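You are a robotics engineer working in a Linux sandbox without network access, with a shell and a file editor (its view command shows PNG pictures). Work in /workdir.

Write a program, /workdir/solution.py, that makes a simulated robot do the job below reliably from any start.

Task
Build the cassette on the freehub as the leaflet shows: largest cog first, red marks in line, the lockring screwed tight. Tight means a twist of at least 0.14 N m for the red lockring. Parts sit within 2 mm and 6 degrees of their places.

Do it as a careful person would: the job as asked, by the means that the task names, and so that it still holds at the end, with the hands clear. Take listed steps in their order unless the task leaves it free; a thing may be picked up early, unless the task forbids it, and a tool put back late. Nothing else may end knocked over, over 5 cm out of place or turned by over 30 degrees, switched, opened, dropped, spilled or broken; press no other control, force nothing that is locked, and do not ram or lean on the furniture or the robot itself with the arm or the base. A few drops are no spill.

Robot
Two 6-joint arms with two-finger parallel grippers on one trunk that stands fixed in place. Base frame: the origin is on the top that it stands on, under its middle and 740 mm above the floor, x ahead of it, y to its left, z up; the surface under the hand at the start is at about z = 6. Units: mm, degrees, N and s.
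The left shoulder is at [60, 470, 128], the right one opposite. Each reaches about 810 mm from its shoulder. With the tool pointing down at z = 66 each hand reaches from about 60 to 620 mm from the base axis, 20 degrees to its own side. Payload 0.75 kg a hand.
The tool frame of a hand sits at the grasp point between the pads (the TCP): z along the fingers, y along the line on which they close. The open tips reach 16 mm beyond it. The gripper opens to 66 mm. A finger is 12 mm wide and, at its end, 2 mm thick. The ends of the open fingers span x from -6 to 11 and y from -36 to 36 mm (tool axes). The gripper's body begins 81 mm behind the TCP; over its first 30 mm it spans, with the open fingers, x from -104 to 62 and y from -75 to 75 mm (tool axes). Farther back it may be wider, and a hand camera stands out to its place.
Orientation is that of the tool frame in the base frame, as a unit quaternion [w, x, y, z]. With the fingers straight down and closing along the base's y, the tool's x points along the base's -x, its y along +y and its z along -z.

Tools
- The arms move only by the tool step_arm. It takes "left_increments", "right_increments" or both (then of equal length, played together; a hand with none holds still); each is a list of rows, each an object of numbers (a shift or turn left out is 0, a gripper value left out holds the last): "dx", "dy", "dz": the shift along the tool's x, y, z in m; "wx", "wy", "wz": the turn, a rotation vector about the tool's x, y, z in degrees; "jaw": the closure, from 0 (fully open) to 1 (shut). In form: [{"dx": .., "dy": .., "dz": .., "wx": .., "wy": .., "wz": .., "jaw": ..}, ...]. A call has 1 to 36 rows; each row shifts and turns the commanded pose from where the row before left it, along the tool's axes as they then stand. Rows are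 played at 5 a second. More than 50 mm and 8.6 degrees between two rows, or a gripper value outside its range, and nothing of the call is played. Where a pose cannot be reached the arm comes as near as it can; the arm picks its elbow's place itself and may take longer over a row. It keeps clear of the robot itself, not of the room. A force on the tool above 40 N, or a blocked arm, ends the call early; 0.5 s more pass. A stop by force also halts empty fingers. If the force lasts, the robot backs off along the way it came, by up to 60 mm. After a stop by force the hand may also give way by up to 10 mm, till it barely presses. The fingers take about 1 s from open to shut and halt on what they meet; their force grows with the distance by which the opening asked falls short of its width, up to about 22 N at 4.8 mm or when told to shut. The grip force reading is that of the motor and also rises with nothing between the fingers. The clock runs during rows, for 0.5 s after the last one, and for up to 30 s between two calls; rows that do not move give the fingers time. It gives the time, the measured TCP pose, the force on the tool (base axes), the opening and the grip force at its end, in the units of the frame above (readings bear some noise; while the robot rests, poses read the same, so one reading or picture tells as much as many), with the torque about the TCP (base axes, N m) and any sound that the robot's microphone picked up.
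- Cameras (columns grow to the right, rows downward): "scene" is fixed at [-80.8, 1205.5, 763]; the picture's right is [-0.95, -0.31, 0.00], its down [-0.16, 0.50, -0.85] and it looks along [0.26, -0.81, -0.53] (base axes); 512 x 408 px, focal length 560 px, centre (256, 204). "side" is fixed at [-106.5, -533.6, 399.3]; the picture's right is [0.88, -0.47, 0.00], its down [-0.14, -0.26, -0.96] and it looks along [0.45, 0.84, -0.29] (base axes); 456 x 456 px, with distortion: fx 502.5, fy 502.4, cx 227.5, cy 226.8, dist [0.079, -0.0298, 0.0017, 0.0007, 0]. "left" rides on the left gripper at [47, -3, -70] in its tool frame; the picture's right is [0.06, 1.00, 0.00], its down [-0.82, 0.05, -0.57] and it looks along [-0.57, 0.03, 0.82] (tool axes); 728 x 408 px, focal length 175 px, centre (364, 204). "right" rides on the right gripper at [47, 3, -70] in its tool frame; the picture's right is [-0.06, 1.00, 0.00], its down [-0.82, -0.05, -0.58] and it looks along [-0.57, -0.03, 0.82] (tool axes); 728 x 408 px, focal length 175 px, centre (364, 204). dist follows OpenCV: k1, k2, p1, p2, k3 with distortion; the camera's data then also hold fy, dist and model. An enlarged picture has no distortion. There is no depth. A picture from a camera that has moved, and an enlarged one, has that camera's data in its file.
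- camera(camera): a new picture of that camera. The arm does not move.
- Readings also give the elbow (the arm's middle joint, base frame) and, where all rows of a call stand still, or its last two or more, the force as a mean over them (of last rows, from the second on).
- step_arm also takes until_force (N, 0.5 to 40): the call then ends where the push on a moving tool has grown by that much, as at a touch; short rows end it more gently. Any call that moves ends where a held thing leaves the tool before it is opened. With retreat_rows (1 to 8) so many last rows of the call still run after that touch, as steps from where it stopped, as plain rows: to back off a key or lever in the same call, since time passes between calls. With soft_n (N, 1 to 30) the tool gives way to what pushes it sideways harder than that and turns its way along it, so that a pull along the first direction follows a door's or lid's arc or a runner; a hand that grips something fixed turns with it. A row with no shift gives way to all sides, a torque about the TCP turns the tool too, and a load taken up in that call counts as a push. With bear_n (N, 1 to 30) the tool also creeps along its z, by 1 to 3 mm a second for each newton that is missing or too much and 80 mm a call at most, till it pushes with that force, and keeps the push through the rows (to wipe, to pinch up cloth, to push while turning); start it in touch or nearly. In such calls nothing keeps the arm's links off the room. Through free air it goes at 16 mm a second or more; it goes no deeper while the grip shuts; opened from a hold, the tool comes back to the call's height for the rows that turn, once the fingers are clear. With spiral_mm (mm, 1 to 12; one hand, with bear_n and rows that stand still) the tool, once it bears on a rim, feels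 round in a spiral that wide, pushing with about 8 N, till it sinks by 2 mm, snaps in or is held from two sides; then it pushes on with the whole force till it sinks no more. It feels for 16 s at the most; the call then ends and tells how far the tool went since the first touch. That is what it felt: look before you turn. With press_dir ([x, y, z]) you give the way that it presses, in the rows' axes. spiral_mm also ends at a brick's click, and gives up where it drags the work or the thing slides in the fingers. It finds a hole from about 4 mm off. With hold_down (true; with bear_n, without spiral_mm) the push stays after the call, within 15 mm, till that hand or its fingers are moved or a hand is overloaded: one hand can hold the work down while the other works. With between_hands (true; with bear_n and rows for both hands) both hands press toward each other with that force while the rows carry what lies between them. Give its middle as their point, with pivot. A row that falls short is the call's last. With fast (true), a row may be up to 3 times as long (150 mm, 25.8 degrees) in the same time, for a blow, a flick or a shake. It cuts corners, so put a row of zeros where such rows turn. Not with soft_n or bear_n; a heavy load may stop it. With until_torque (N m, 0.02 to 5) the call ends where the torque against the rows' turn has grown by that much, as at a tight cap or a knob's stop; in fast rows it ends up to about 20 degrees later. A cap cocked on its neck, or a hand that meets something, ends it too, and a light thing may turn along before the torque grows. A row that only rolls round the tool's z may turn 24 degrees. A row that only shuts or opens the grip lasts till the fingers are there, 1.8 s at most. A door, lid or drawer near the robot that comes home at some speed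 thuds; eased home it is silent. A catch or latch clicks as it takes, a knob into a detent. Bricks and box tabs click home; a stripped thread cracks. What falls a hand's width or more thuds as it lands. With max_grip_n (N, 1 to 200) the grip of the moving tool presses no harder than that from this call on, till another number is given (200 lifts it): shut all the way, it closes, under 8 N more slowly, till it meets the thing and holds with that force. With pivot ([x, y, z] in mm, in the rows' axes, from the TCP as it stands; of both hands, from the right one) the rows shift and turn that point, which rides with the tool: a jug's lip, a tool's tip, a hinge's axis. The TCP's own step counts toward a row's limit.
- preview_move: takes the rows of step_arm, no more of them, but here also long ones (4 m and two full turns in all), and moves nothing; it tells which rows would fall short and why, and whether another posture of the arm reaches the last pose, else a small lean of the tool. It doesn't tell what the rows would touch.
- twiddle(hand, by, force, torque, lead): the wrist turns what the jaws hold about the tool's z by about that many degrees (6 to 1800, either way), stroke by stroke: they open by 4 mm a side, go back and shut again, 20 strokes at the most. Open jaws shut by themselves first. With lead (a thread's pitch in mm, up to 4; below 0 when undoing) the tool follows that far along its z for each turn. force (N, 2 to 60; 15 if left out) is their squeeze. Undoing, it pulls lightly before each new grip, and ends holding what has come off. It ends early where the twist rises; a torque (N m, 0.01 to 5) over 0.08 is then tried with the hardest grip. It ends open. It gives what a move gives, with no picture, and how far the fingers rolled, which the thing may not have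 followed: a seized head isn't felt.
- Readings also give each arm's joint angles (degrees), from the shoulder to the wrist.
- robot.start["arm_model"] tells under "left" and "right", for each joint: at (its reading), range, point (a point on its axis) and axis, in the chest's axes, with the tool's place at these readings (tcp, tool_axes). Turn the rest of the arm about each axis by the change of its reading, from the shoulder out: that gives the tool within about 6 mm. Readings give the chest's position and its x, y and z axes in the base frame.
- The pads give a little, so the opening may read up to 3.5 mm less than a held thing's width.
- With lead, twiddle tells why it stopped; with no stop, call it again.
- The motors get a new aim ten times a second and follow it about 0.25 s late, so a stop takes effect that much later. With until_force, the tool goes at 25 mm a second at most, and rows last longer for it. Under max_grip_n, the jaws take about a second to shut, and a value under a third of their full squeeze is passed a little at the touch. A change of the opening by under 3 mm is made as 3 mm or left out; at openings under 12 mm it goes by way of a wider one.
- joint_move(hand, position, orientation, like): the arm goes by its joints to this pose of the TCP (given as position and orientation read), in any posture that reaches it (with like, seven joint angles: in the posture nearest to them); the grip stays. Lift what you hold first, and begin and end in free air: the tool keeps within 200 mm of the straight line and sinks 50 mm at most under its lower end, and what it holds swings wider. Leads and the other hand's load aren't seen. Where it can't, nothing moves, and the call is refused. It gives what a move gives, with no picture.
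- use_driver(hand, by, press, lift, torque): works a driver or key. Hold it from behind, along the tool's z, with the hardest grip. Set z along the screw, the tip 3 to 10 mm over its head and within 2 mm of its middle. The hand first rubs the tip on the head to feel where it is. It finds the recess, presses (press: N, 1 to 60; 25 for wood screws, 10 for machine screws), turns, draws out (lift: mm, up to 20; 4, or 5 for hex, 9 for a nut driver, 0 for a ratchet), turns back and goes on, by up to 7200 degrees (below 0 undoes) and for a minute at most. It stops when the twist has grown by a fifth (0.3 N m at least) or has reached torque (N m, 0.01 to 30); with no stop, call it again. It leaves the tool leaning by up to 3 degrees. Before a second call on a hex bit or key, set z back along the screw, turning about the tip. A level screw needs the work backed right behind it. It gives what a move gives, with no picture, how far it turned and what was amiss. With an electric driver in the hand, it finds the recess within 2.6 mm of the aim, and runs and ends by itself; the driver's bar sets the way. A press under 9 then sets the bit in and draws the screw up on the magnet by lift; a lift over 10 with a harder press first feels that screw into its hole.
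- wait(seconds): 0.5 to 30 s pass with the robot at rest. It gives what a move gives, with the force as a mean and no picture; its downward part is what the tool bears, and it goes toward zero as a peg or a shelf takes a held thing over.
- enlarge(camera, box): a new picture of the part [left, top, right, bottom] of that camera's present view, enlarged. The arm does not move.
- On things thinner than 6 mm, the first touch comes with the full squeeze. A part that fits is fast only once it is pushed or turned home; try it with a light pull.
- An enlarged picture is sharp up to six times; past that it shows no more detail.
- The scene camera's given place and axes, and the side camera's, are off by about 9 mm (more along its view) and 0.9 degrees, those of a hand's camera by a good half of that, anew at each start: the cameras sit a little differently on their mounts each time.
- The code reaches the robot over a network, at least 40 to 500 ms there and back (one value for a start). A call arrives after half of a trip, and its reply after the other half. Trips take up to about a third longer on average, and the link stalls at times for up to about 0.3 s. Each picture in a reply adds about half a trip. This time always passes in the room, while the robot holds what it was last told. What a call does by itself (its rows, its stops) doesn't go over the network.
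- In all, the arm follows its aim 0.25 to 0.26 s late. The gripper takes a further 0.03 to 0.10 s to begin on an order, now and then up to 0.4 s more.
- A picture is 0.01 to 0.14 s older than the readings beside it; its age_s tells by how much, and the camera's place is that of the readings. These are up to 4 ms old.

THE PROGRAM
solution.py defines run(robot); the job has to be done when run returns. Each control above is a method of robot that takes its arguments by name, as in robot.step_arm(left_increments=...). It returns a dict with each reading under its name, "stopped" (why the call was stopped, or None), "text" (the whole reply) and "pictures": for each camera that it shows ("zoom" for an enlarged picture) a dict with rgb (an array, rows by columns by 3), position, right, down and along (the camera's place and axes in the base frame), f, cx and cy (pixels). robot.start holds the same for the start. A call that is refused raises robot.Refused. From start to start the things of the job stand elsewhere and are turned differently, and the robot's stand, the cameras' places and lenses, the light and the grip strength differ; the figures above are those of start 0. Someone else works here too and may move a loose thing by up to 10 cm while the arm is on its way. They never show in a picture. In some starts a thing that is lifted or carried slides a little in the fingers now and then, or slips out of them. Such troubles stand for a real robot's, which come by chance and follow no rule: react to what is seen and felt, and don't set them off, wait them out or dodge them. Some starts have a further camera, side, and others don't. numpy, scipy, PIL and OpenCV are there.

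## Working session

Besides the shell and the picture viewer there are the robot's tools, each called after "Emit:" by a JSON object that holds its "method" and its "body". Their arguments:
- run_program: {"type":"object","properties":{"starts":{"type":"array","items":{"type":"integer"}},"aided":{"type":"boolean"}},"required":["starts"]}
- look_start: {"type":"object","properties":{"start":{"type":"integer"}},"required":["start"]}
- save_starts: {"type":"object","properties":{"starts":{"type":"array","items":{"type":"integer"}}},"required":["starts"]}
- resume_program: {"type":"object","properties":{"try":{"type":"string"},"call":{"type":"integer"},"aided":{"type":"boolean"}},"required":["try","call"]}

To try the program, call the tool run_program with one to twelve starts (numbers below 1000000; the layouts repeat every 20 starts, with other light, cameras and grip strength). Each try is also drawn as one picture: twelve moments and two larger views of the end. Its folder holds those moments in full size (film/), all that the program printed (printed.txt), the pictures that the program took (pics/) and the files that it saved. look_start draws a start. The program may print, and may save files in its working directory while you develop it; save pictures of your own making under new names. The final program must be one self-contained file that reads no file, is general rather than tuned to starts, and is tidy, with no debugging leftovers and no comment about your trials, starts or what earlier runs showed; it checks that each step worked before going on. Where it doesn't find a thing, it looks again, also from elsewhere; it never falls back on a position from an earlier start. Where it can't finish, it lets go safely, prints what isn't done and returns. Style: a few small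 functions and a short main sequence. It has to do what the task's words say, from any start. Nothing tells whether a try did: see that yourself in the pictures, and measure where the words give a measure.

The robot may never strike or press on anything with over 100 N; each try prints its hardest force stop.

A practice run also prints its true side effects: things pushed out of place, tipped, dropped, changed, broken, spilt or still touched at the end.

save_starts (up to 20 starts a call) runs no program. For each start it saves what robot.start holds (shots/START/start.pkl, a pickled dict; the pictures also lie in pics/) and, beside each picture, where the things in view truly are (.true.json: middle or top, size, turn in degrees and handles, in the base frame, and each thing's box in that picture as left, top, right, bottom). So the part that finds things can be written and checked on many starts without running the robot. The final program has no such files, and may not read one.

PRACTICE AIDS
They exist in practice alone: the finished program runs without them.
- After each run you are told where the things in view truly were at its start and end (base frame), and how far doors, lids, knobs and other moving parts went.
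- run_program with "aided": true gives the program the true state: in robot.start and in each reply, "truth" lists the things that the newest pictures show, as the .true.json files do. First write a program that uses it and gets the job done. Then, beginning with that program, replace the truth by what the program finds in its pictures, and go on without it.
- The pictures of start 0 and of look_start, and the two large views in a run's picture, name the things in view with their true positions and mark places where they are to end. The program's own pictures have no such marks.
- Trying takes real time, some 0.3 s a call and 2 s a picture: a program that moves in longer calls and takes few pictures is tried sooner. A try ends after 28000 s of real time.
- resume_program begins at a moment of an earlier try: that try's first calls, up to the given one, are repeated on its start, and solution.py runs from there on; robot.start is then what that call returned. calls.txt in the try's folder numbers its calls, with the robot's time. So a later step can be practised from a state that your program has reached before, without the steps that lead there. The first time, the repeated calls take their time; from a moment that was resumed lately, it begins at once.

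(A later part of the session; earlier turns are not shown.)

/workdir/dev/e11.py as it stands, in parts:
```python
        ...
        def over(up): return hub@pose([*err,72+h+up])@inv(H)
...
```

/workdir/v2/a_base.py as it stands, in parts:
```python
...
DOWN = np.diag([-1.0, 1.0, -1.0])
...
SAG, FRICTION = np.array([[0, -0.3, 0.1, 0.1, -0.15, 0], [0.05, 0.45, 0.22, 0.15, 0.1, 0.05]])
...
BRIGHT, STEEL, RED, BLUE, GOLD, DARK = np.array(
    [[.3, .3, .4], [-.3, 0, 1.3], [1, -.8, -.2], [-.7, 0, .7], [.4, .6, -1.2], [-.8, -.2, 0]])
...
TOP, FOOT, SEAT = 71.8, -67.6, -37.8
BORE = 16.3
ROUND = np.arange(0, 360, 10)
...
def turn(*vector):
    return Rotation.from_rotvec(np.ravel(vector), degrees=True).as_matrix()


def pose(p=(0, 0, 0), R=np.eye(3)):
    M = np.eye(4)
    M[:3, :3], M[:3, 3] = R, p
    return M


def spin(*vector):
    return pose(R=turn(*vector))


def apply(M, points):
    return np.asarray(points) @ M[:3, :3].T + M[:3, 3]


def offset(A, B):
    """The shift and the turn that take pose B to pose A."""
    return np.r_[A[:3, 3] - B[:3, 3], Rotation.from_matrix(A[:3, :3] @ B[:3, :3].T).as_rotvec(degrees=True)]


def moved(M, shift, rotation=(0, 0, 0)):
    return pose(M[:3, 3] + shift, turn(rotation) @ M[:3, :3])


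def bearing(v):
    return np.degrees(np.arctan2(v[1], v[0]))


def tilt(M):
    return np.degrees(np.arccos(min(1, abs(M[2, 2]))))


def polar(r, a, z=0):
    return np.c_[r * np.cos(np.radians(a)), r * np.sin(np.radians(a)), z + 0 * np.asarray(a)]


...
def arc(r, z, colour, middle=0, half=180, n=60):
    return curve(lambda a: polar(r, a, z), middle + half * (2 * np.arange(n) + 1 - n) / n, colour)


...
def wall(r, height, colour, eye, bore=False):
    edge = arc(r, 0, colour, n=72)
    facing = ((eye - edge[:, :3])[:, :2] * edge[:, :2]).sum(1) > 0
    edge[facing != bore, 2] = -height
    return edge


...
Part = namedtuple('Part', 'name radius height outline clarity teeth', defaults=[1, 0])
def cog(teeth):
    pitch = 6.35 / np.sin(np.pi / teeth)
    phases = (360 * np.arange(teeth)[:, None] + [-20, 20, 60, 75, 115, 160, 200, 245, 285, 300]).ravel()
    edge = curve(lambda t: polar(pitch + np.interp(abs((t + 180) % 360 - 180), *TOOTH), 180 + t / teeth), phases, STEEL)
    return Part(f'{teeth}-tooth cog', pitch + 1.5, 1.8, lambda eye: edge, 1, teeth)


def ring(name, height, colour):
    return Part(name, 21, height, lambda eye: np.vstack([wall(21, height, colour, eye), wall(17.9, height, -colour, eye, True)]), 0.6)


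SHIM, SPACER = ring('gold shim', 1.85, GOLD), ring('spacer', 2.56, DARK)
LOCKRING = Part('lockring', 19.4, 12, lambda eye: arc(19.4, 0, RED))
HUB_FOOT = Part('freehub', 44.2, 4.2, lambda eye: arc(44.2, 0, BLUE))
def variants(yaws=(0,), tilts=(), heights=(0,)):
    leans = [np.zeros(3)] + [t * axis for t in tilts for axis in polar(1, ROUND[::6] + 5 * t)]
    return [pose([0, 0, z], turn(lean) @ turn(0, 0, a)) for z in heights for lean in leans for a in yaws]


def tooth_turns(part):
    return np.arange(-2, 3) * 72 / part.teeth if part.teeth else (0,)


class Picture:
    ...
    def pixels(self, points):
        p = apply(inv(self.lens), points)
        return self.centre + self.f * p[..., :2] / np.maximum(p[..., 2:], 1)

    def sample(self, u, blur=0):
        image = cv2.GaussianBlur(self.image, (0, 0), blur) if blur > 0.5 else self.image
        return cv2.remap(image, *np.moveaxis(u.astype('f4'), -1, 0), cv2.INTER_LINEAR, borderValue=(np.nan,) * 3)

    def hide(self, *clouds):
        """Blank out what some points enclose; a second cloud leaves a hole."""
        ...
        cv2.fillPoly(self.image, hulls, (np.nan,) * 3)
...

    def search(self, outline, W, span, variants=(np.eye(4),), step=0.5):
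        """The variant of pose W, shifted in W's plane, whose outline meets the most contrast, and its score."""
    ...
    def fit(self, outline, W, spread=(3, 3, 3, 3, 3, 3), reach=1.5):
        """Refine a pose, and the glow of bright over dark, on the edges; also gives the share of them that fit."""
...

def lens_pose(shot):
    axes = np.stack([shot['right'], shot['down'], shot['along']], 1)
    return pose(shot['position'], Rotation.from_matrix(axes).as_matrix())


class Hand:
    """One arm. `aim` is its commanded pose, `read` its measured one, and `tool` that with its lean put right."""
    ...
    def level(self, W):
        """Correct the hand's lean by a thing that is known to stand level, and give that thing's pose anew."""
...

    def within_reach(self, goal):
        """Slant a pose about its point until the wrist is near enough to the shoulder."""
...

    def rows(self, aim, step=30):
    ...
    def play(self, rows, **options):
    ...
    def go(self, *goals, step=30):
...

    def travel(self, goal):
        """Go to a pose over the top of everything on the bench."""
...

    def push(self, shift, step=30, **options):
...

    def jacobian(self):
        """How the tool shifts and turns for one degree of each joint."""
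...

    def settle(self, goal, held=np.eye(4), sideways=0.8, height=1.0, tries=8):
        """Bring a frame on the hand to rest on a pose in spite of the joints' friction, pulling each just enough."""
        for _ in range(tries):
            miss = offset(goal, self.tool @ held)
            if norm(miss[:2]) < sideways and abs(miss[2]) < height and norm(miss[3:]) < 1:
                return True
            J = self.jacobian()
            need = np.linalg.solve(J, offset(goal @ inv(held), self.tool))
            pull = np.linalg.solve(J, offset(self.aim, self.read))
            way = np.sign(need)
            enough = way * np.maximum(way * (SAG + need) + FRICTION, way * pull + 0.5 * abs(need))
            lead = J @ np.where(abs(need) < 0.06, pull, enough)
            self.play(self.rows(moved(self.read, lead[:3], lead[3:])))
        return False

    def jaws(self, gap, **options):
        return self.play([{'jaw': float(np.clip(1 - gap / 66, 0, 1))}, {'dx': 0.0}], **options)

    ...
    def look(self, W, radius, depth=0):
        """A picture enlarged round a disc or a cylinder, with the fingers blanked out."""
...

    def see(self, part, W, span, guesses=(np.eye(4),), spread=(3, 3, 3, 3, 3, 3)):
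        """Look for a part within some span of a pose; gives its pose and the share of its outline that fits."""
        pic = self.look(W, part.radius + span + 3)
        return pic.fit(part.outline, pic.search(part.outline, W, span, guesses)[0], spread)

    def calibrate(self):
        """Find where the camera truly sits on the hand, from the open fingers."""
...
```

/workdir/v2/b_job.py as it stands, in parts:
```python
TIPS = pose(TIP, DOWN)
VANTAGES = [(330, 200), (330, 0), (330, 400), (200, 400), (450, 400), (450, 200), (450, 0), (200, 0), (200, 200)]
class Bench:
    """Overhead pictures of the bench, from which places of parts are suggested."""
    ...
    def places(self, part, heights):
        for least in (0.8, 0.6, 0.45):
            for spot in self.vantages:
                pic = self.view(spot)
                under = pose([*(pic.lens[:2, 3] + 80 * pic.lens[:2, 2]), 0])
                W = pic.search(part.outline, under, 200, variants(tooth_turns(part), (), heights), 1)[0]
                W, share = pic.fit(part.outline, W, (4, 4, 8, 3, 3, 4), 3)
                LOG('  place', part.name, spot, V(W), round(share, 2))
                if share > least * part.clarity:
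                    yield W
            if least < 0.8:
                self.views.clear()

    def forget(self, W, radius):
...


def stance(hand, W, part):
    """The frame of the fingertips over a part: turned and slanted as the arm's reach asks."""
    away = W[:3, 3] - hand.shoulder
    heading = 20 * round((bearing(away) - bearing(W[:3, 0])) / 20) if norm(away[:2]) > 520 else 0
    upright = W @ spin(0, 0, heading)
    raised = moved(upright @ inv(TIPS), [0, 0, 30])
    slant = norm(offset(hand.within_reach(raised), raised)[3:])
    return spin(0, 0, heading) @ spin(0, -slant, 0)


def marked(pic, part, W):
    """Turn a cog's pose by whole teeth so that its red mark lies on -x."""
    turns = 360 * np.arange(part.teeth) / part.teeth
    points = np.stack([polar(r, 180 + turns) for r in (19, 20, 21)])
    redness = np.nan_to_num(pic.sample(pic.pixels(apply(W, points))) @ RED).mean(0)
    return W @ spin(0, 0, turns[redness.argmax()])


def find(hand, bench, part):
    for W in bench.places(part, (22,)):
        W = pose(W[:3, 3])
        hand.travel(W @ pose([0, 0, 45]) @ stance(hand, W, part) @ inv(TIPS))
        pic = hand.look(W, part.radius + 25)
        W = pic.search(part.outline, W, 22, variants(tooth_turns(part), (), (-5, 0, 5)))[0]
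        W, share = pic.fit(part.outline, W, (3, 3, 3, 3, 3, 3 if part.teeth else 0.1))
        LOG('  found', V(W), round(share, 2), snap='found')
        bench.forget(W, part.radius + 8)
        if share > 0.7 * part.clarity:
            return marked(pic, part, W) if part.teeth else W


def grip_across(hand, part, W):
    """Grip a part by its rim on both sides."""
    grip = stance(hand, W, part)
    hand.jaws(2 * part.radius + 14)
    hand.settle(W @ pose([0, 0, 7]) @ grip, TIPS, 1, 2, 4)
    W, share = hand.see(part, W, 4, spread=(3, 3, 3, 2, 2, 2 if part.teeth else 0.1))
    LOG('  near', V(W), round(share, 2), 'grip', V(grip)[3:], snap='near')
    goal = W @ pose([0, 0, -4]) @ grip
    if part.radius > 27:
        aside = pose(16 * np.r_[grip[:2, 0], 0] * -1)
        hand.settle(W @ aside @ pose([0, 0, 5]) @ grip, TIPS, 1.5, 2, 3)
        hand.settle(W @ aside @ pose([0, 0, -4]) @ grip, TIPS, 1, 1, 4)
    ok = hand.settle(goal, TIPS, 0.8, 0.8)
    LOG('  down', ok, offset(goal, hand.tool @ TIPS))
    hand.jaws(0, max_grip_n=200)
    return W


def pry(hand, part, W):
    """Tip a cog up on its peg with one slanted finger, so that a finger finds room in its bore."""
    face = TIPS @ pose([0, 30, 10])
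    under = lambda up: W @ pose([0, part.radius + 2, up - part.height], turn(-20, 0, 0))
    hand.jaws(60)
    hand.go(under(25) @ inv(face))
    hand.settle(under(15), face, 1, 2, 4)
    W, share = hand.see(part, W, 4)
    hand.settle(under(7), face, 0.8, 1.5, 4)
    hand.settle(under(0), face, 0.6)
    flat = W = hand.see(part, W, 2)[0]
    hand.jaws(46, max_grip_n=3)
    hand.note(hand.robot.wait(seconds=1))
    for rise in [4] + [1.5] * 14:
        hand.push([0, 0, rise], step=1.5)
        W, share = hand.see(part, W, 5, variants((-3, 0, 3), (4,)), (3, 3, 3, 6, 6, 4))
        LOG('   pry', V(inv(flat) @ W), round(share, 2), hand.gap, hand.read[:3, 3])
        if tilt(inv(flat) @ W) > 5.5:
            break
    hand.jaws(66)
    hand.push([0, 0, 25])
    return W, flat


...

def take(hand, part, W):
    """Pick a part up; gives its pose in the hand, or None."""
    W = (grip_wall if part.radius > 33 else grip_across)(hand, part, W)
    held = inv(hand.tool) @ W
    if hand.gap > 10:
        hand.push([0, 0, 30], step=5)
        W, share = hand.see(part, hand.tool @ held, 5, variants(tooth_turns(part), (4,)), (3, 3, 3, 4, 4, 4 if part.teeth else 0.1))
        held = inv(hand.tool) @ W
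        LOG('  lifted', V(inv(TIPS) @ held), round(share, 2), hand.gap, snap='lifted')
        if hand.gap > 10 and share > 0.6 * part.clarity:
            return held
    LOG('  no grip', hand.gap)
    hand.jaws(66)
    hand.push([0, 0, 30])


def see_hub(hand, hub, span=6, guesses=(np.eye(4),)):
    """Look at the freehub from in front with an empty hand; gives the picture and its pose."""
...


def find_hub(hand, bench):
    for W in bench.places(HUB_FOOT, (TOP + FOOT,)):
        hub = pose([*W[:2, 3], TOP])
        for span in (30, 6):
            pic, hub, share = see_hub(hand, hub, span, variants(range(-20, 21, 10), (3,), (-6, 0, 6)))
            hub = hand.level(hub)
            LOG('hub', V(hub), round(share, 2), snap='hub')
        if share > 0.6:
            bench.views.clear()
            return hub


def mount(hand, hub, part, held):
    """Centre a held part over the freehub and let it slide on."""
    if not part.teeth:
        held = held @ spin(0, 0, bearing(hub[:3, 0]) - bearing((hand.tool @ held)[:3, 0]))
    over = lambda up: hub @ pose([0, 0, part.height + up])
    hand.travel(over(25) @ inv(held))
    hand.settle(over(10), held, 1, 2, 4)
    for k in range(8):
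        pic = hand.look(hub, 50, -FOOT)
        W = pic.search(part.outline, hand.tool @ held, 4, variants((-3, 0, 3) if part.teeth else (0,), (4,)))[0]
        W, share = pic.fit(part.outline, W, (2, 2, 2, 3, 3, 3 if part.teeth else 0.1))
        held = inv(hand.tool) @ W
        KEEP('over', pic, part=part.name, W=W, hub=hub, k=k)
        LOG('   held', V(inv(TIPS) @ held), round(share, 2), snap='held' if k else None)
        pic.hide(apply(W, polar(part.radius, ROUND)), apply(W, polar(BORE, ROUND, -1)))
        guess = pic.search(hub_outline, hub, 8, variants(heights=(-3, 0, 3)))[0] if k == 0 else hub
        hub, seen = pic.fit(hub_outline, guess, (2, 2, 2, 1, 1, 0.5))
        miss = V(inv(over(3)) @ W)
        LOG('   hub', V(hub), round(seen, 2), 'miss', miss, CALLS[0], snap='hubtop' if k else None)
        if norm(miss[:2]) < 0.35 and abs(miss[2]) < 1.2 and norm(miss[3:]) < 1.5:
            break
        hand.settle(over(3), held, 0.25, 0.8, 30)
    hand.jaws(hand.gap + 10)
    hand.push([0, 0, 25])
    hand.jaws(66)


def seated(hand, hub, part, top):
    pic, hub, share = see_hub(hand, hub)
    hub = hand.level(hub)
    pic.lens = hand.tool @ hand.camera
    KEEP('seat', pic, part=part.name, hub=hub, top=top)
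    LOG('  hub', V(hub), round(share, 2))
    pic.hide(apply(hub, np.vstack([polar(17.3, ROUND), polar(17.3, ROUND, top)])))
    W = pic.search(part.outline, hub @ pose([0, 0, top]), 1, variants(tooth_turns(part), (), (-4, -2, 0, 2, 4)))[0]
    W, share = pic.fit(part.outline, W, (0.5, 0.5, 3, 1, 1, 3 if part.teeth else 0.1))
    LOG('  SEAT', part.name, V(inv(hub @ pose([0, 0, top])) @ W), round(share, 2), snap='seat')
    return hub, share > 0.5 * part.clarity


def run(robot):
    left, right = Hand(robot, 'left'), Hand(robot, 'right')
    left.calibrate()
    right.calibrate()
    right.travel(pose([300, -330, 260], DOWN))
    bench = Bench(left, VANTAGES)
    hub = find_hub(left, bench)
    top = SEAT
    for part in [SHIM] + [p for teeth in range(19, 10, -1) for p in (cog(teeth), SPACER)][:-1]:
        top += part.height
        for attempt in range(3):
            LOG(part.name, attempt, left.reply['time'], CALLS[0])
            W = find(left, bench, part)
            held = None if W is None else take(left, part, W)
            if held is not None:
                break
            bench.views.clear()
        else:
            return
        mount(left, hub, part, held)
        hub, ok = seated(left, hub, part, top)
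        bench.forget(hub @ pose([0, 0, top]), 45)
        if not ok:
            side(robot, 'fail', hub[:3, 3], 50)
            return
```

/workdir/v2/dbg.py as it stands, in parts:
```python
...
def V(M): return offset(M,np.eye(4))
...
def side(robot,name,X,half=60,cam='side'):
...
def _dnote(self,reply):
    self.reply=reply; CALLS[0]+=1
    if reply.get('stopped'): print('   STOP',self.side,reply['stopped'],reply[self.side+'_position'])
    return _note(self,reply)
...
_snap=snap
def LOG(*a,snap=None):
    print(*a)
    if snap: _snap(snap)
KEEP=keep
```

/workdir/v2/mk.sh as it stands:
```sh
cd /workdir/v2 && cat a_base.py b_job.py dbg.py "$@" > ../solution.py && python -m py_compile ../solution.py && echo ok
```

```bash
cd /workdir/v2 && python - <<'E'
s=open('a_base.py').read()
old=s[s.index('    def settle(self'):s.index('    def jaws(self')]
new='''    def settle(self, goal, held=np.eye(4), sideways=0.8, height=1.0, tries=8):
        """Bring a frame on the hand to rest on a pose in spite of the joints' friction, pulling each just enough."""
        for _ in range(tries):
            miss, J = offset(goal, self.tool @ held), self.jacobian()
            if norm(miss[:2]) > 2 or abs(miss[2]) > height or norm(miss[3:]) > 1.2:
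                need = np.linalg.solve(J, offset(goal @ inv(held), self.tool))
            elif norm(miss[:2]) > sideways:
                need = np.r_[0, 0, 0, np.linalg.solve(J[:2, 3:5], miss[:2]), 0]
            else:
                return True
            way, pull = np.sign(need), np.linalg.solve(J, offset(self.aim, self.read))
            enough = way * np.maximum(way * (SAG + need) + FRICTION, way * pull + np.maximum(0.5 * abs(need), 0.06))
            lead = J @ np.where(abs(need) < min(0.06, sideways / 6), SAG + 0.7 * (pull - SAG), enough)
            self.play(self.rows(moved(self.read, lead[:3], lead[3:])))
        return False

'''
s=s.replace(old,new)
old=s[s.index('def ring(name'):s.index("LOCKRING =")]
new='''def shim_outline(eye):
    return np.vstack([arc(21, 0, GOLD, n=72), arc(17.9, 0, -GOLD, bearing(eye), 100, 40)])


def spacer_outline(eye):
    return np.vstack([wall(21, 2.56, DARK, eye), wall(17.9, 2.56, -DARK, eye, bore=True)])


SHIM, SPACER = Part('gold shim', 21, 1.85, shim_outline, 0.7), Part('spacer', 21, 2.56, spacer_outline, 0.6)
'''
s=s.replace(old,new)
s=s.replace('''        pic = self.look(W, part.radius + span + 3)
        return pic.fit(part.outline, pic.search(part.outline, W, span, guesses)[0], spread)
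''','''        return self.look(W, part.radius + span + 3).locate(part, W, span, guesses, spread)
''').replace("def see(self, part, W, span, guesses=(np.eye(4),), spread=(3, 3, 3, 3, 3, 3))","def see(self, part, W, span, guesses=(np.eye(4),), spread=3)")
s=s.replace('''

def lens_pose(shot):''','''
    def locate(self, part, W, span, guesses=(np.eye(4),), spread=3):
        """A part's pose within some span of pose W, and how well it fits: about 1 where it is plainly seen."""
        W = self.search(part.outline, W, span, guesses)[0]
        W, share = self.fit(part.outline, W, (3, 3, 3, spread, spread, 3 if part.teeth else 0.1))
        return W, share / part.clarity


def lens_pose(shot):''')
open('a_base.py','w').write(s)

s=open('b_job.py').read()
s=s.replace('''        W = pic.search(part.outline, W, 22, variants(tooth_turns(part), (), (-5, 0, 5)))[0]
        W, share = pic.fit(part.outline, W, (3, 3, 3, 3, 3, 3 if part.teeth else 0.1))
''','''        W, share = pic.locate(part, W, 22, variants(tooth_turns(part), (), (-5, 0, 5)))
''').replace("if share > 0.7 * part.clarity:\n            return marked","if share > 0.7:\n            return marked")
s=s.replace("hand.see(part, W, 4, spread=(3, 3, 3, 2, 2, 2 if part.teeth else 0.1))","hand.see(part, W, 4, spread=2)")
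s=s.replace("(3, 3, 3, 6, 6, 4))","6)").replace("(3, 3, 3, 4, 4, 4 if part.teeth else 0.1))","4)").replace("share > 0.6 * part.clarity:","share > 0.6:")
old=s[s.index("        W = pic.search(part.outline, hand.tool @ held, 4"):s.index("        held = inv(hand.tool) @ W\n        KEEP")]
s=s.replace(old,"        W, share = pic.locate(part, hand.tool @ held, 4, variants((-3, 0, 3) if part.teeth else (0,), (4,)))\n")
old=s[s.index('def stance('):s.index('def marked(')]
s=s.replace(old,'''def stance(hand, W, part):
    """The frame of the fingertips in a part's frame: upright, or turned and slanted as the arm's reach asks."""
    raised = moved(W @ inv(TIPS), [0, 0, 30])
    slant = norm(offset(hand.within_reach(raised), raised)[3:])
    heading = 20 * round((bearing(W[:3, 3] - hand.shoulder) - bearing(W[:3, 0])) / 20) if slant else 0
    return spin(0, 0, heading) @ spin(0, -slant, 0)


''')
old=s[s.index('def seated('):]
s=s.replace(old,'''def inspect(hand, hub, part, top):
    """Look at the freehub. Gives its pose, whether the part is seated, and else the pose in which it hangs on it."""
    pic, hub, share = see_hub(hand, hub)
    hub = hand.level(hub)
    pic.lens = hand.tool @ hand.camera
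    KEEP('seat', pic, part=part.name, hub=hub, top=top)
    LOG('  hub', V(hub), round(share, 2))
    whole, seat = pic.image.copy(), hub @ pose([0, 0, top])
    pic.hide(apply(hub, np.vstack([polar(17.3, ROUND), polar(17.3, ROUND, top)])))
    W = pic.search(part.outline, seat, 0, variants(tooth_turns(part)))[0]
    W, share = pic.fit(part.outline, W, (0.4, 0.4, 1.5, 1, 1, 3 if part.teeth else 0.1), 1)
    LOG('  SEAT', part.name, V(inv(seat) @ W), round(share, 2), snap='seat')
    if share > 0.5 * part.clarity:
        return hub, True, None
    pic.image = whole
    W, share = pic.locate(part, hub, 2, variants(tooth_turns(part), (6, 12, 18), np.arange(3, top, -3)), 6)
    LOG('  HUNG', V(inv(hub) @ W), round(share, 2), snap='hung')
    side(hand.robot, 'fail', hub[:3, 3], 50)
    return hub, False, W if share > 0.5 else None


def run(robot):
    left, right = Hand(robot, 'left'), Hand(robot, 'right')
    left.calibrate()
    right.calibrate()
    right.travel(pose([300, -330, 260], DOWN))
    bench = Bench(left, VANTAGES)
    hub = find_hub(left, bench)
    top = SEAT
    for part in [SHIM] + [p for teeth in range(19, 10, -1) for p in (cog(teeth), SPACER)][:-1]:
        top += part.height
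        W = None
        for attempt in range(5):
            LOG(part.name, attempt, left.reply['time'], CALLS[0])
            if W is None:
                W = find(left, bench, part)
            elif part.radius > 33:
                return
            held = None if W is None else take(left, part, W)
            if held is not None:
                mount(left, hub, part, held)
            hub, ok, W = inspect(left, hub, part, top)
            if ok:
                break
            if W is None:
                bench.views.clear()
        else:
            return
''')
s=s.replace("        if norm(miss[:2]) < 0.35 and","        if norm(miss[:2]) < 0.3 and").replace("hand.settle(over(3), held, 0.25, 0.8, 30)\n","hand.settle(over(3), held, 0.22, 0.9, 30)\n    LOG('  RELEASE', part.name, miss)\n")
s=s.replace("norm(miss[3:]) < 1.5","norm(miss[3:]) < 2")
open('b_job.py','w').write(s)
E
sh mk.sh
```

```text
ok
```

Emit:
{"method": "run_program", "body": {"starts": [0,1]}}

```text
start 0: the program ran to its end; ended at 445 s after 263 calls; force stops 1, the hardest at 40 N; side effects: cas cog19 is still touched; picture: runs/017_start0/film.png
truly, at the start (base frame, mm): gold base shim middle [295.0, 30.0, 21.0], turned -90.0 degrees; nineteen-tooth cog middle [245.0, 355.0, 21.0], turned -98.0 degrees; black cog spacer middle [225.0, 100.0, 21.0], turned -90.0 degrees; eighteen-tooth cog middle [455.0, 145.0, 21.0], turned -91.0 degrees; black cog spacer middle [225.0, 30.0, 21.0], turned -90.0 degrees; seventeen-tooth cog middle [350.0, 465.0, 21.0], turned -84.0 degrees; black cog spacer middle [225.0, -40.0, 21.0], turned -90.0 degrees; sixteen-tooth cog middle [455.0, 355.0, 21.0], turned -94.0 degrees; black cog spacer middle [295.0, 100.0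, 21.0], turned -90.0 degrees; fifteen-tooth cog middle [455.0, 45.0, 21.0], turned -87.0 degrees; black cog spacer middle [295.0, -40.0, 21.0], turned -90.0 degrees; fourteen-tooth cog middle [455.0, 465.0, 21.0], turned -97.0 degrees; black cog spacer middle [365.0, 100.0, 21.0], turned -90.0 degrees; thirteen-tooth cog middle [245.0, 465.0, 21.0], turned -90.0 degrees; black cog spacer middle [365.0, 30.0, 21.0], turned -90.0 degrees; twelve-tooth cog middle [350.0, 355.0, 21.0], turned -83.0 degrees
truly, at the end (base frame, mm): gold base shim middle [310.0, 215.0, 35.0], turned -97.0 degrees; nineteen-tooth cog middle [276.0, 168.0, 121.0], turned -97.0 degrees; black cog spacer middle [225.0, 100.0, 21.0], turned -90.0 degrees; eighteen-tooth cog middle [455.0, 145.0, 21.0], turned -91.0 degrees; black cog spacer middle [225.0, 30.0, 21.0], turned -90.0 degrees; seventeen-tooth cog middle [350.0, 465.0, 21.0], turned -84.0 degrees; black cog spacer middle [225.0, -40.0, 21.0], turned -90.0 degrees; sixteen-tooth cog middle [455.0, 355.0, 21.0], turned -94.0 degrees; black cog spacer middle [295.0, 100.0, 21.0], turned -90.0 degrees; fifteen-tooth cog middle [455.0, 45.0, 21.0], turned -87.0 degrees; black cog spacer middle [295.0, -40.0, 21.0], turned -90.0 degrees; fourteen-tooth cog middle [455.0, 465.0, 21.0], turned -97.0 degrees; black cog spacer middle [365.0, 100.0, 21.0], turned -90.0 degrees; thirteen-tooth cog middle [245.0, 465.0, 21.0], turned -90.0 degrees; black cog spacer middle [365.0, 30.0, 21.0], turned -90.0 degrees; twelve-tooth cog middle [350.0, 355.0, 21.0], turned -83.0 degrees
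8] 0.11
19-tooth cog 4 348.2 134
  place 19-tooth cog (330, 200) [458.61 155.26  23.3    0.89  -1.     1.28] 0.52
  place 19-tooth cog (330, 0) [453.92 158.21  23.4    0.61   0.48   0.54] 0.49
  place 19-tooth cog (330, 400) [347.17 466.9   20.76  -0.38   0.74  -3.74] 0.35
  place 19-tooth cog (200, 400) [226.7  469.53  21.21  -0.39  -0.73  -3.26] 0.13
  place 19-tooth cog (450, 400) [343.36 457.75  20.41  -0.2   -0.43   7.58] 0.31
  place 19-tooth cog (450, 200) [457.76 148.95  26.29   0.12  -1.6    0.49] 0.4
  place 19-tooth cog (450, 0) [450.36  58.43  22.97   0.25   1.52   7.42] 0.17
  place 19-tooth cog (200, 0) [ 215.69 -172.13   23.49   -0.37   -0.19    4.52] 0.11
  place 19-tooth cog (200, 200) [291.7  226.91  24.52   0.25  -0.29  -6.3 ] 0.21
  place 19-tooth cog (330, 200) [458.61 155.26  23.3    0.89  -1.     1.28] 0.52
  place 19-tooth cog (330, 0) [453.92 158.21  23.4    0.61   0.48   0.54] 0.49
  place 19-tooth cog (330, 400) [347.17 466.9   20.76  -0.38   0.74  -3.74] 0.35
  place 19-tooth cog (200, 400) [226.7  469.53  21.21  -0.39  -0.73  -3.26] 0.13
  place 19-tooth cog (450, 400) [343.36 457.75  20.41  -0.2   -0.43   7.58] 0.31
  place 19-tooth cog (450, 200) [457.76 148.95  26.29   0.12  -1.6    0.49] 0.4
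  place 19-tooth cog (450, 0) [450.36  58.43  22.97   0.25   1.52   7.42] 0.17
  place 19-tooth cog (200, 0) [ 215.69 -172.13   23.49   -0.37   -0.19    4.52] 0.11
  place 19-tooth cog (200, 200) [291.7  226.91  24.52   0.25  -0.29  -6.3 ] 0.21
  place 19-tooth cog (330, 200) [458.57 155.5   23.16   1.02  -1.1    1.43] 0.56
  found [456.11 148.26  23.95  -0.95   0.02   0.14] 0.26
  place 19-tooth cog (330, 0) [453.63 158.36  24.32   0.31  -0.71   1.  ] 0.58
  found [455.86 148.11  24.22  -0.89  -0.23  -0.37] 0.28
  place 19-tooth cog (330, 400) [346.92 466.38  22.34  -0.62   0.08  -3.93] 0.29
  place 19-tooth cog (200, 400) [226.72 469.12  22.25  -0.59  -0.42  -4.13] 0.13
  place 19-tooth cog (450, 400) [343.38 458.43  19.87  -0.06  -0.03   6.83] 0.33
  place 19-tooth cog (450, 200) [458.   148.49  24.76   0.87  -1.44   0.36] 0.39
  place 19-tooth cog (450, 0) [450.25  58.33  23.21  -0.04   1.5    7.39] 0.19
  place 19-tooth cog (200, 0) [195.38   7.76  24.28  -0.24  -0.8    2.93] 0.12
  place 19-tooth cog (200, 200) [294.   223.47  21.48  -0.85   0.1    6.39] 0.18
  hub [309.78 221.93  72.59  -0.     0.     2.71] 0.96
  SEAT 19-tooth cog [ 0.07  0.    0.32  0.04 -0.02 -7.68] 0.03
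  HUNG [ 11.03  -1.82 -17.32   4.36   9.23   7.47] 0.12

start 1: the program ran to its end; ended at 498 s after 293 calls; force stops 1, the hardest at 40 N; side effects: none; picture: runs/017_start1/film.png
truly, at the start (base frame, mm): gold base shim middle [295.0, -20.0, 21.0], turned -90.0 degrees; nineteen-tooth cog middle [245.0, 305.0, 21.0], turned -98.0 degrees; black cog spacer middle [225.0, 50.0, 21.0], turned -90.0 degrees; eighteen-tooth cog middle [455.0, 95.0, 21.0], turned -91.0 degrees; black cog spacer middle [225.0, -20.0, 21.0], turned -90.0 degrees; seventeen-tooth cog middle [350.0, 415.0, 21.0], turned -84.0 degrees; black cog spacer middle [225.0, -90.0, 21.0], turned -90.0 degrees; sixteen-tooth cog middle [455.0, 305.0, 21.0], turned -94.0 degrees; black cog spacer middle [295.0, 50.0, 21.0], turned -90.0 degrees; fifteen-tooth cog middle [455.0, -5.0, 21.0], turned -87.0 degrees; black cog spacer middle [295.0, -90.0, 21.0], turned -90.0 degrees; fourteen-tooth cog middle [455.0, 415.0, 21.0], turned -97.0 degrees; black cog spacer middle [365.0, 50.0, 21.0], turned -90.0 degrees; thirteen-tooth cog middle [245.0, 415.0, 21.0], turned -90.0 degrees; black cog spacer middle [365.0, -20.0, 21.0], turned -90.0 degrees; twelve-tooth cog middle [350.0, 305.0, 21.0], turned -83.0 degrees
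truly, at the end (base frame, mm): gold base shim middle [310.0, 165.0, 35.0], turned -104.0 degrees; nineteen-tooth cog middle [243.0, 310.0, 21.0], turned -103.0 degrees; black cog spacer middle [225.0, 50.0, 21.0], turned -90.0 degrees; eighteen-tooth cog middle [455.0, 95.0, 21.0], turned -91.0 degrees; black cog spacer middle [225.0, -20.0, 21.0], turned -90.0 degrees; seventeen-tooth cog middle [350.0, 415.0, 21.0], turned -84.0 degrees; black cog spacer middle [225.0, -90.0, 21.0], turned -90.0 degrees; sixteen-tooth cog middle [455.0, 305.0, 21.0], turned -94.0 degrees; black cog spacer middle [295.0, 50.0, 21.0], turned -90.0 degrees; fifteen-tooth cog middle [455.0, -5.0, 21.0], turned -87.0 degrees; black cog spacer middle [295.0, -90.0, 21.0], turned -90.0 degrees; fourteen-tooth cog middle [455.0, 415.0, 21.0], turned -97.0 degrees; black cog spacer middle [365.0, 50.0, 21.0], turned -90.0 degrees; thirteen-tooth cog middle [245.0, 417.0, 21.0], turned -96.0 degrees; black cog spacer middle [365.0, -20.0, 21.0], turned -90.0 degrees; twelve-tooth cog middle [350.0, 305.0, 21.0], turned -83.0 degrees
3
  HUNG [ 12.84   1.44 -17.1   -6.53  10.5   -3.89] 0.08
19-tooth cog 4 401.1 166
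  place 19-tooth cog (330, 200) [242.38 321.56  21.22  -1.26   0.05   1.78] 0.16
  place 19-tooth cog (330, 0) [463.94   6.87  21.4   -0.16  -0.41   8.35] 0.42
  place 19-tooth cog (330, 400) [246.96 302.55  21.2   -1.23  -0.47   4.19] 0.24
  place 19-tooth cog (200, 400) [240.48 301.39  17.51  -1.63  -0.59   7.33] 0.37
  place 19-tooth cog (450, 400) [350.83 408.87  20.7   -0.8    0.01   4.47] 0.31
  place 19-tooth cog (450, 200) [449.54  97.82  28.2    1.12  -3.56   8.05] 0.46
  place 19-tooth cog (450, 0) [458.05 105.15  27.32  -0.08   1.     4.01] 0.53
  place 19-tooth cog (200, 0) [ 204.23 -125.02   22.25    0.79    0.15    0.7 ] 0.08
  place 19-tooth cog (200, 200) [235.83 326.56  21.56  -1.25   0.09  -3.25] 0.22
  place 19-tooth cog (330, 200) [242.38 321.56  21.22  -1.26   0.05   1.78] 0.16
  place 19-tooth cog (330, 0) [463.94   6.87  21.4   -0.16  -0.41   8.35] 0.42
  place 19-tooth cog (330, 400) [246.96 302.55  21.2   -1.23  -0.47   4.19] 0.24
  place 19-tooth cog (200, 400) [240.48 301.39  17.51  -1.63  -0.59   7.33] 0.37
  place 19-tooth cog (450, 400) [350.83 408.87  20.7   -0.8    0.01   4.47] 0.31
  place 19-tooth cog (450, 200) [449.54  97.82  28.2    1.12  -3.56   8.05] 0.46
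  place 19-tooth cog (450, 0) [458.05 105.15  27.32  -0.08   1.     4.01] 0.53
  place 19-tooth cog (200, 0) [ 204.23 -125.02   22.25    0.79    0.15    0.7 ] 0.08
  place 19-tooth cog (200, 200) [235.83 326.56  21.56  -1.25   0.09  -3.25] 0.22
  place 19-tooth cog (330, 200) [242.81 321.02  23.22   0.3    0.94   2.01] 0.17
  place 19-tooth cog (330, 0) [464.07   6.63  21.78  -0.04  -0.14   7.53] 0.43
  place 19-tooth cog (330, 400) [246.76 302.79  22.36  -1.43   0.03   3.99] 0.24
  place 19-tooth cog (200, 400) [239.81 301.65  18.03  -0.86  -0.14   6.77] 0.35
  place 19-tooth cog (450, 400) [351.39 406.94  19.52  -0.81  -0.17   7.69] 0.31
  place 19-tooth cog (450, 200) [454.42  99.01  26.76  -0.61   2.22   0.33] 0.35
  place 19-tooth cog (450, 0) [457.9  105.24  27.7    0.76   1.3    4.13] 0.51
  found [456.01  98.76  23.98  -1.37   0.83  -3.73] 0.21
  place 19-tooth cog (200, 0) [ 202.32 -123.77   24.05   -0.79    0.07    0.6 ] 0.09
  place 19-tooth cog (200, 200) [236.94 326.05  21.06  -0.63   0.18  -4.43] 0.19
  hub [306.82 171.59  73.77  -0.    -0.     0.75] 0.96
  SEAT 19-tooth cog [-0.03  0.04 -0.23  0.03 -0.01  7.19] 0.01
  HUNG [ 15.7    2.08 -21.36  -5.36   9.94  -3.71] 0.1
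```

```bash
cd /workdir && for s in 0 1; do grep -v place runs/017_start$s/printed.txt | cut -c1-130 | awk '/19-tooth cog 1/{exit} {print}' | tail -n +7; echo ======; done; ls runs/017_start0/*.jpg | head -20 | tr '\n' ' '; ls runs/017_start1/*.jpg | head -24 | tr '\n' ' '
```

```text
  lifted [-0.55 -0.1   5.22 -0.15 -0.08  0.07] 1.05 40.0
   held [-0.57 -0.08  5.27 -0.18  0.06  2.83] 1.08
   hub [309.38 219.6   72.59  -0.15  -0.15   2.79] 0.94 miss [ 0.95  1.99  5.85 -0.08  0.23  0.17] 20
   held [-0.6  -0.1   5.3  -0.04 -0.07  2.83] 1.04
   hub [309.54 219.45  72.5   -0.11  -0.16   2.8 ] 0.95 miss [-0.13 -0.07  0.23  0.04 -0.11 -0.01] 24
  RELEASE gold shim [-0.13 -0.07  0.23  0.04 -0.11 -0.01]
  hub [309.66 221.64  72.96   0.    -0.     2.72] 0.97
  SEAT gold shim [ 0.07  0.17 -0.64 -0.51 -0.02  0.  ] 0.54
19-tooth cog 0 46.6 28
  found [242.3  357.08  22.89  -0.51  -0.22  -5.13] 1.0
   pry [ 0.05 -0.95  1.27  4.07  0.39  3.37] 0.99 45.8 [248.65 371.47  41.28]
   pry [ 0.27 -1.39  1.46  5.49  0.48  3.25] 0.99 45.8 [248.91 371.02  42.4 ]
  free [-1.92  3.96 -1.74  1.22 -0.29  3.94] 1.0
   STOP left stopped in row 2 (left hand): the force on the tool passed its limit at 40 N (the readings are from after the stop); 
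  down False [-1.02  0.74 -2.71  0.13  0.45  0.72]
  no grip 0.0
  hub [309.89 221.81  72.76  -0.     0.     2.68] 0.96
  SEAT 19-tooth cog [-0.02  0.03 -0.2  -0.01  0.02 -7.52] 0.05
  HUNG [ 24.01  -2.78 -32.65   6.39   9.56   8.3 ] 0.12
======
  lifted [ 0.02  0.2   3.57 -0.11 -0.02  0.05] 1.17 40.0
   held [-0.02  0.17  3.68 -0.12  0.14  0.85] 1.08
   hub [307.25 170.42  73.74  -0.45  -0.37   0.86] 0.94 miss [-0.18  1.75  6.78  0.05  0.61 -0.05] 26
   held [-0.13  0.19  3.78 -0.13 -0.13  0.85] 1.35
   hub [307.33 170.55  73.79  -0.43  -0.38   1.  ] 0.94 miss [-0.28  0.23  0.22 -0.05 -0.09 -0.05] 32
   held [ 0.03  0.19  3.43 -0.24 -0.72  0.87] 1.28
   hub [307.35 170.41  73.68  -0.41  -0.35   0.97] 0.95 miss [ 0.07  0.5  -0.79 -0.15 -0.46  0.12] 58
   held [-0.09  0.21  3.71 -0.24 -0.25  0.87] 1.28
   hub [307.34 170.36  74.03  -0.42  -0.37   1.01] 0.96 miss [-0.    0.19  0.29 -0.3  -0.06  0.42] 68
  RELEASE gold shim [-0.    0.19  0.29 -0.3  -0.06  0.42]
  hub [307.33 171.31  73.86  -0.    -0.     0.76] 0.95
  SEAT gold shim [ 0.05 -0.03 -1.38  0.08 -0.27  0.  ] 0.7
19-tooth cog 0 102.0 72
  found [240.93 306.54  23.75  -0.54  -0.83  -6.71] 1.0
   pry [-0.82 -4.29 -0.24 -1.5  -5.98 -0.56] 0.1 47.0 [242.54 327.15  39.8 ]
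  free [ 3.85 -1.16 -2.2  -0.25 -0.28  0.05] 1.0
   STOP left stopped in row 2 (left hand): the force on the tool passed its limit at 40 N (the readings are from after the stop); 
  down False [-1.18  1.35 -3.81  0.57  0.52  0.46]
  no grip 0.0
  hub [307.09 171.38  73.73   0.    -0.     0.74] 0.92
  SEAT 19-tooth cog [ 0.05  0.07 -0.14  0.07  0.01 -0.52] 0.03
  HUNG [ 12.86   2.33 -20.32   1.18   7.04  -3.15] 0.09
======
runs/017_start0/001_hub.jpg runs/017_start0/002_hub.jpg runs/017_start0/003_found.jpg runs/017_start0/004_near.jpg runs/017_start0/005_lifted.jpg runs/017_start0/006_held.jpg runs/017_start0/007_hubtop.jpg runs/017_start0/008_seat.jpg runs/017_start0/009_found.jpg runs/017_start0/010_free.jpg runs/017_start0/011_seat.jpg runs/017_start0/012_hung.jpg runs/017_start0/013_fail.jpg runs/017_start0/014_found.jpg runs/017_start0/015_found.jpg runs/017_start0/016_seat.jpg runs/017_start0/017_hung.jpg runs/017_start0/018_fail.jpg runs/017_start0/019_found.jpg runs/017_start0/020_found.jpg runs/017_start1/001_hub.jpg runs/017_start1/002_hub.jpg runs/017_start1/003_found.jpg runs/017_start1/004_near.jpg runs/017_start1/005_lifted.jpg runs/017_start1/006_held.jpg runs/017_start1/007_hubtop.jpg runs/017_start1/008_held.jpg runs/017_start1/009_hubtop.jpg runs/017_start1/010_held.jpg runs/017_start1/011_hubtop.jpg runs/017_start1/012_seat.jpg runs/017_start1/013_found.jpg runs/017_start1/014_free.jpg runs/017_start1/015_seat.jpg runs/017_start1/016_hung.jpg runs/017_start1/017_fail.jpg runs/017_start1/018_found.jpg runs/017_start1/019_seat.jpg runs/017_start1/020_hung.jpg runs/017_start1/021_fail.jpg runs/017_start1/022_found.jpg runs/017_start1/023_found.jpg runs/017_start1/024_seat.jpg 
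```

```bash
cd /workdir/v2 && python - <<'E'
s=open('a_base.py').read()
s=s.replace('''            enough = way * np.maximum(way * (SAG + need) + FRICTION, way * pull + np.maximum(0.5 * abs(need), 0.06))
''','''            harder = way * (pull - SAG) + np.maximum(0.5 * abs(need), 0.06)
            enough = SAG + way * np.clip(harder, abs(need) + FRICTION, abs(need) + 3 * FRICTION + 0.7)
''')
s=s.replace('''        return W, share / part.clarity
''','''        if part.teeth:
            turns = 360 * np.arange(part.teeth) / part.teeth
            points = np.stack([polar(r, 180 + turns) for r in (19, 20, 21)])
            redness = np.nan_to_num(self.sample(self.pixels(apply(W, points))) @ RED).mean(0)
            W = W @ spin(0, 0, turns[redness.argmax()] * (redness.max() > 45))
        return W, share / part.clarity
''')
s=s.replace("def locate(self, part, W, span, guesses=(np.eye(4),), spread=3):","def locate(self, part, W, span, tilts=(), heights=(0,)):")
s=s.replace('''        W = self.search(part.outline, W, span, guesses)[0]
        W, share = self.fit(part.outline, W, (3, 3, 3, spread, spread,''','''        W = self.search(part.outline, W, span, variants(tooth_turns(part), tilts, heights))[0]
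        W, share = self.fit(part.outline, W, (3, 3, 3, 4, 4,''')
s=s.replace("def see(self, part, W, span, guesses=(np.eye(4),), spread=3)","def see(self, part, W, span, tilts=(), heights=(0,))").replace("locate(part, W, span, guesses, spread)","locate(part, W, span, tilts, heights)")
open('a_base.py','w').write(s)

s=open('b_job.py').read()
old=s[s.index('def marked('):s.index('def grip_across(')]
s=s.replace(old,'''def find(hand, bench, part):
    for W in bench.places(part, (22,)):
        W = pose(W[:3, 3])
        hand.travel(W @ pose([0, 0, 45]) @ stance(hand, W, part) @ inv(TIPS))
        W, share = hand.see(part, W, 22, (), (-5, 0, 5))
        LOG('  found', V(W), round(share, 2), snap='found')
        bench.forget(W, part.radius + 8)
        if share > 0.7:
            return W


''')
s=s.replace("hand.see(part, W, 4, spread=2)","hand.see(part, W, 4)")
old=s[s.index('def pry('):s.index('def take(')]
s=s.replace(old,'''def pry(hand, part, W, slope):
    """Tip a cog up on its peg with one slanted finger, so that a finger finds room in its bore."""
    face = TIPS @ pose([0, 30, 10])
    under = lambda up: W @ pose([0, part.radius + 2, up - part.height], turn(-20, 0, 0))
    hand.jaws(60)
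    hand.go(under(25) @ inv(face))
    hand.settle(under(15), face, 1.5, 2, 4)
    W, share = hand.see(part, W, 8, (), (-3, 0, 3))
    hand.settle(under(7), face, 1, 1.5, 4)
    hand.settle(under(0), face, 0.8)
    flat = W = hand.see(part, W, 3)[0]
    LOG('  under', offset(under(0), hand.tool @ face), snap='under')
    hand.jaws(46, max_grip_n=3)
    for rise in [3] + [1.5] * 16:
        hand.push([0, 0, rise], step=1.5)
        seen, share = hand.see(part, W, 5, (4, 8))
        W = seen if share > 0.7 else W
        LOG('   pry', V(inv(flat) @ seen), round(share, 2), hand.gap, hand.read[:3, 3])
        if tilt(inv(flat) @ W) > slope:
            break
    hand.jaws(66)
    hand.push([0, 0, 25])
    return W


def grip_wall(hand, part, W):
    """Grip a cog that is too wide for the jaws between its rim and its bore."""
    wall, flat = part.radius - BORE, W
    grip = pose([0, BORE + wall / 2, 0])
    for slope in (8, 10, 12):
        W = pry(hand, part, W, slope)
        hand.go(pose([0, 0, 20]) @ W @ grip @ inv(TIPS))
        hand.jaws(wall + 11)
        hand.settle(W @ pose([0, 0, 9]) @ grip, TIPS, 1.5, 2, 4)
        W, share = hand.see(part, W, 8, (4, 8, 12), (-2, 2))
        LOG('  free', V(inv(flat) @ W), round(share, 2), snap='free')
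        if tilt(inv(flat) @ W) > 4.5:
            break
    hand.settle(W @ pose([0, 0, 3]) @ grip, TIPS, 1, 1.5, 4)
    W, share = hand.see(part, W, 3)
    goal = W @ pose([0, 0, -3]) @ grip
    ok = hand.settle(goal, TIPS, 0.8, 0.6, 6)
    LOG('  down', ok, offset(goal, hand.tool @ TIPS), hand.reply['left_wrist_force'])
    hand.jaws(0, max_grip_n=200)
    return W


''')
s=s.replace("hand.see(part, hand.tool @ held, 5, variants(tooth_turns(part), (4,)), 4)","hand.see(part, hand.tool @ held, 5, (4, 8))")
s=s.replace("pic.locate(part, hand.tool @ held, 4, variants((-3, 0, 3) if part.teeth else (0,), (4,)))","pic.locate(part, hand.tool @ held, 4, (4,))")
s=s.replace("pic.locate(part, hub, 2, variants(tooth_turns(part), (6, 12, 18), np.arange(3, top, -3)), 6)","pic.locate(part, hub, 2, (6, 12, 18), np.arange(3, top, -3))")
s=s.replace("                LOG('  place', part.name, spot, V(W), round(share, 2))\n                if share > least * part.clarity:\n","                if share > least * part.clarity:\n                    LOG('  place', part.name, spot, V(W), round(share, 2))\n")
s=s.replace("for attempt in range(5):","for attempt in range(3):").replace("            if W is None:\n                bench.views.clear()","            if W is None:\n                return")
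open('b_job.py','w').write(s)
s=open('dbg.py').read()
s=s.replace('''    print(*a)
    if snap: _snap(snap)''','''    if snap: _snap(snap)
    with open('log.txt','a') as f: print(*a,f'#{COUNT[0]}' if snap else '',file=f)''').replace("print('   STOP',","LOG('   STOP',")
open('dbg.py','w').write(s)
E
sh mk.sh
```

```text
ok
```

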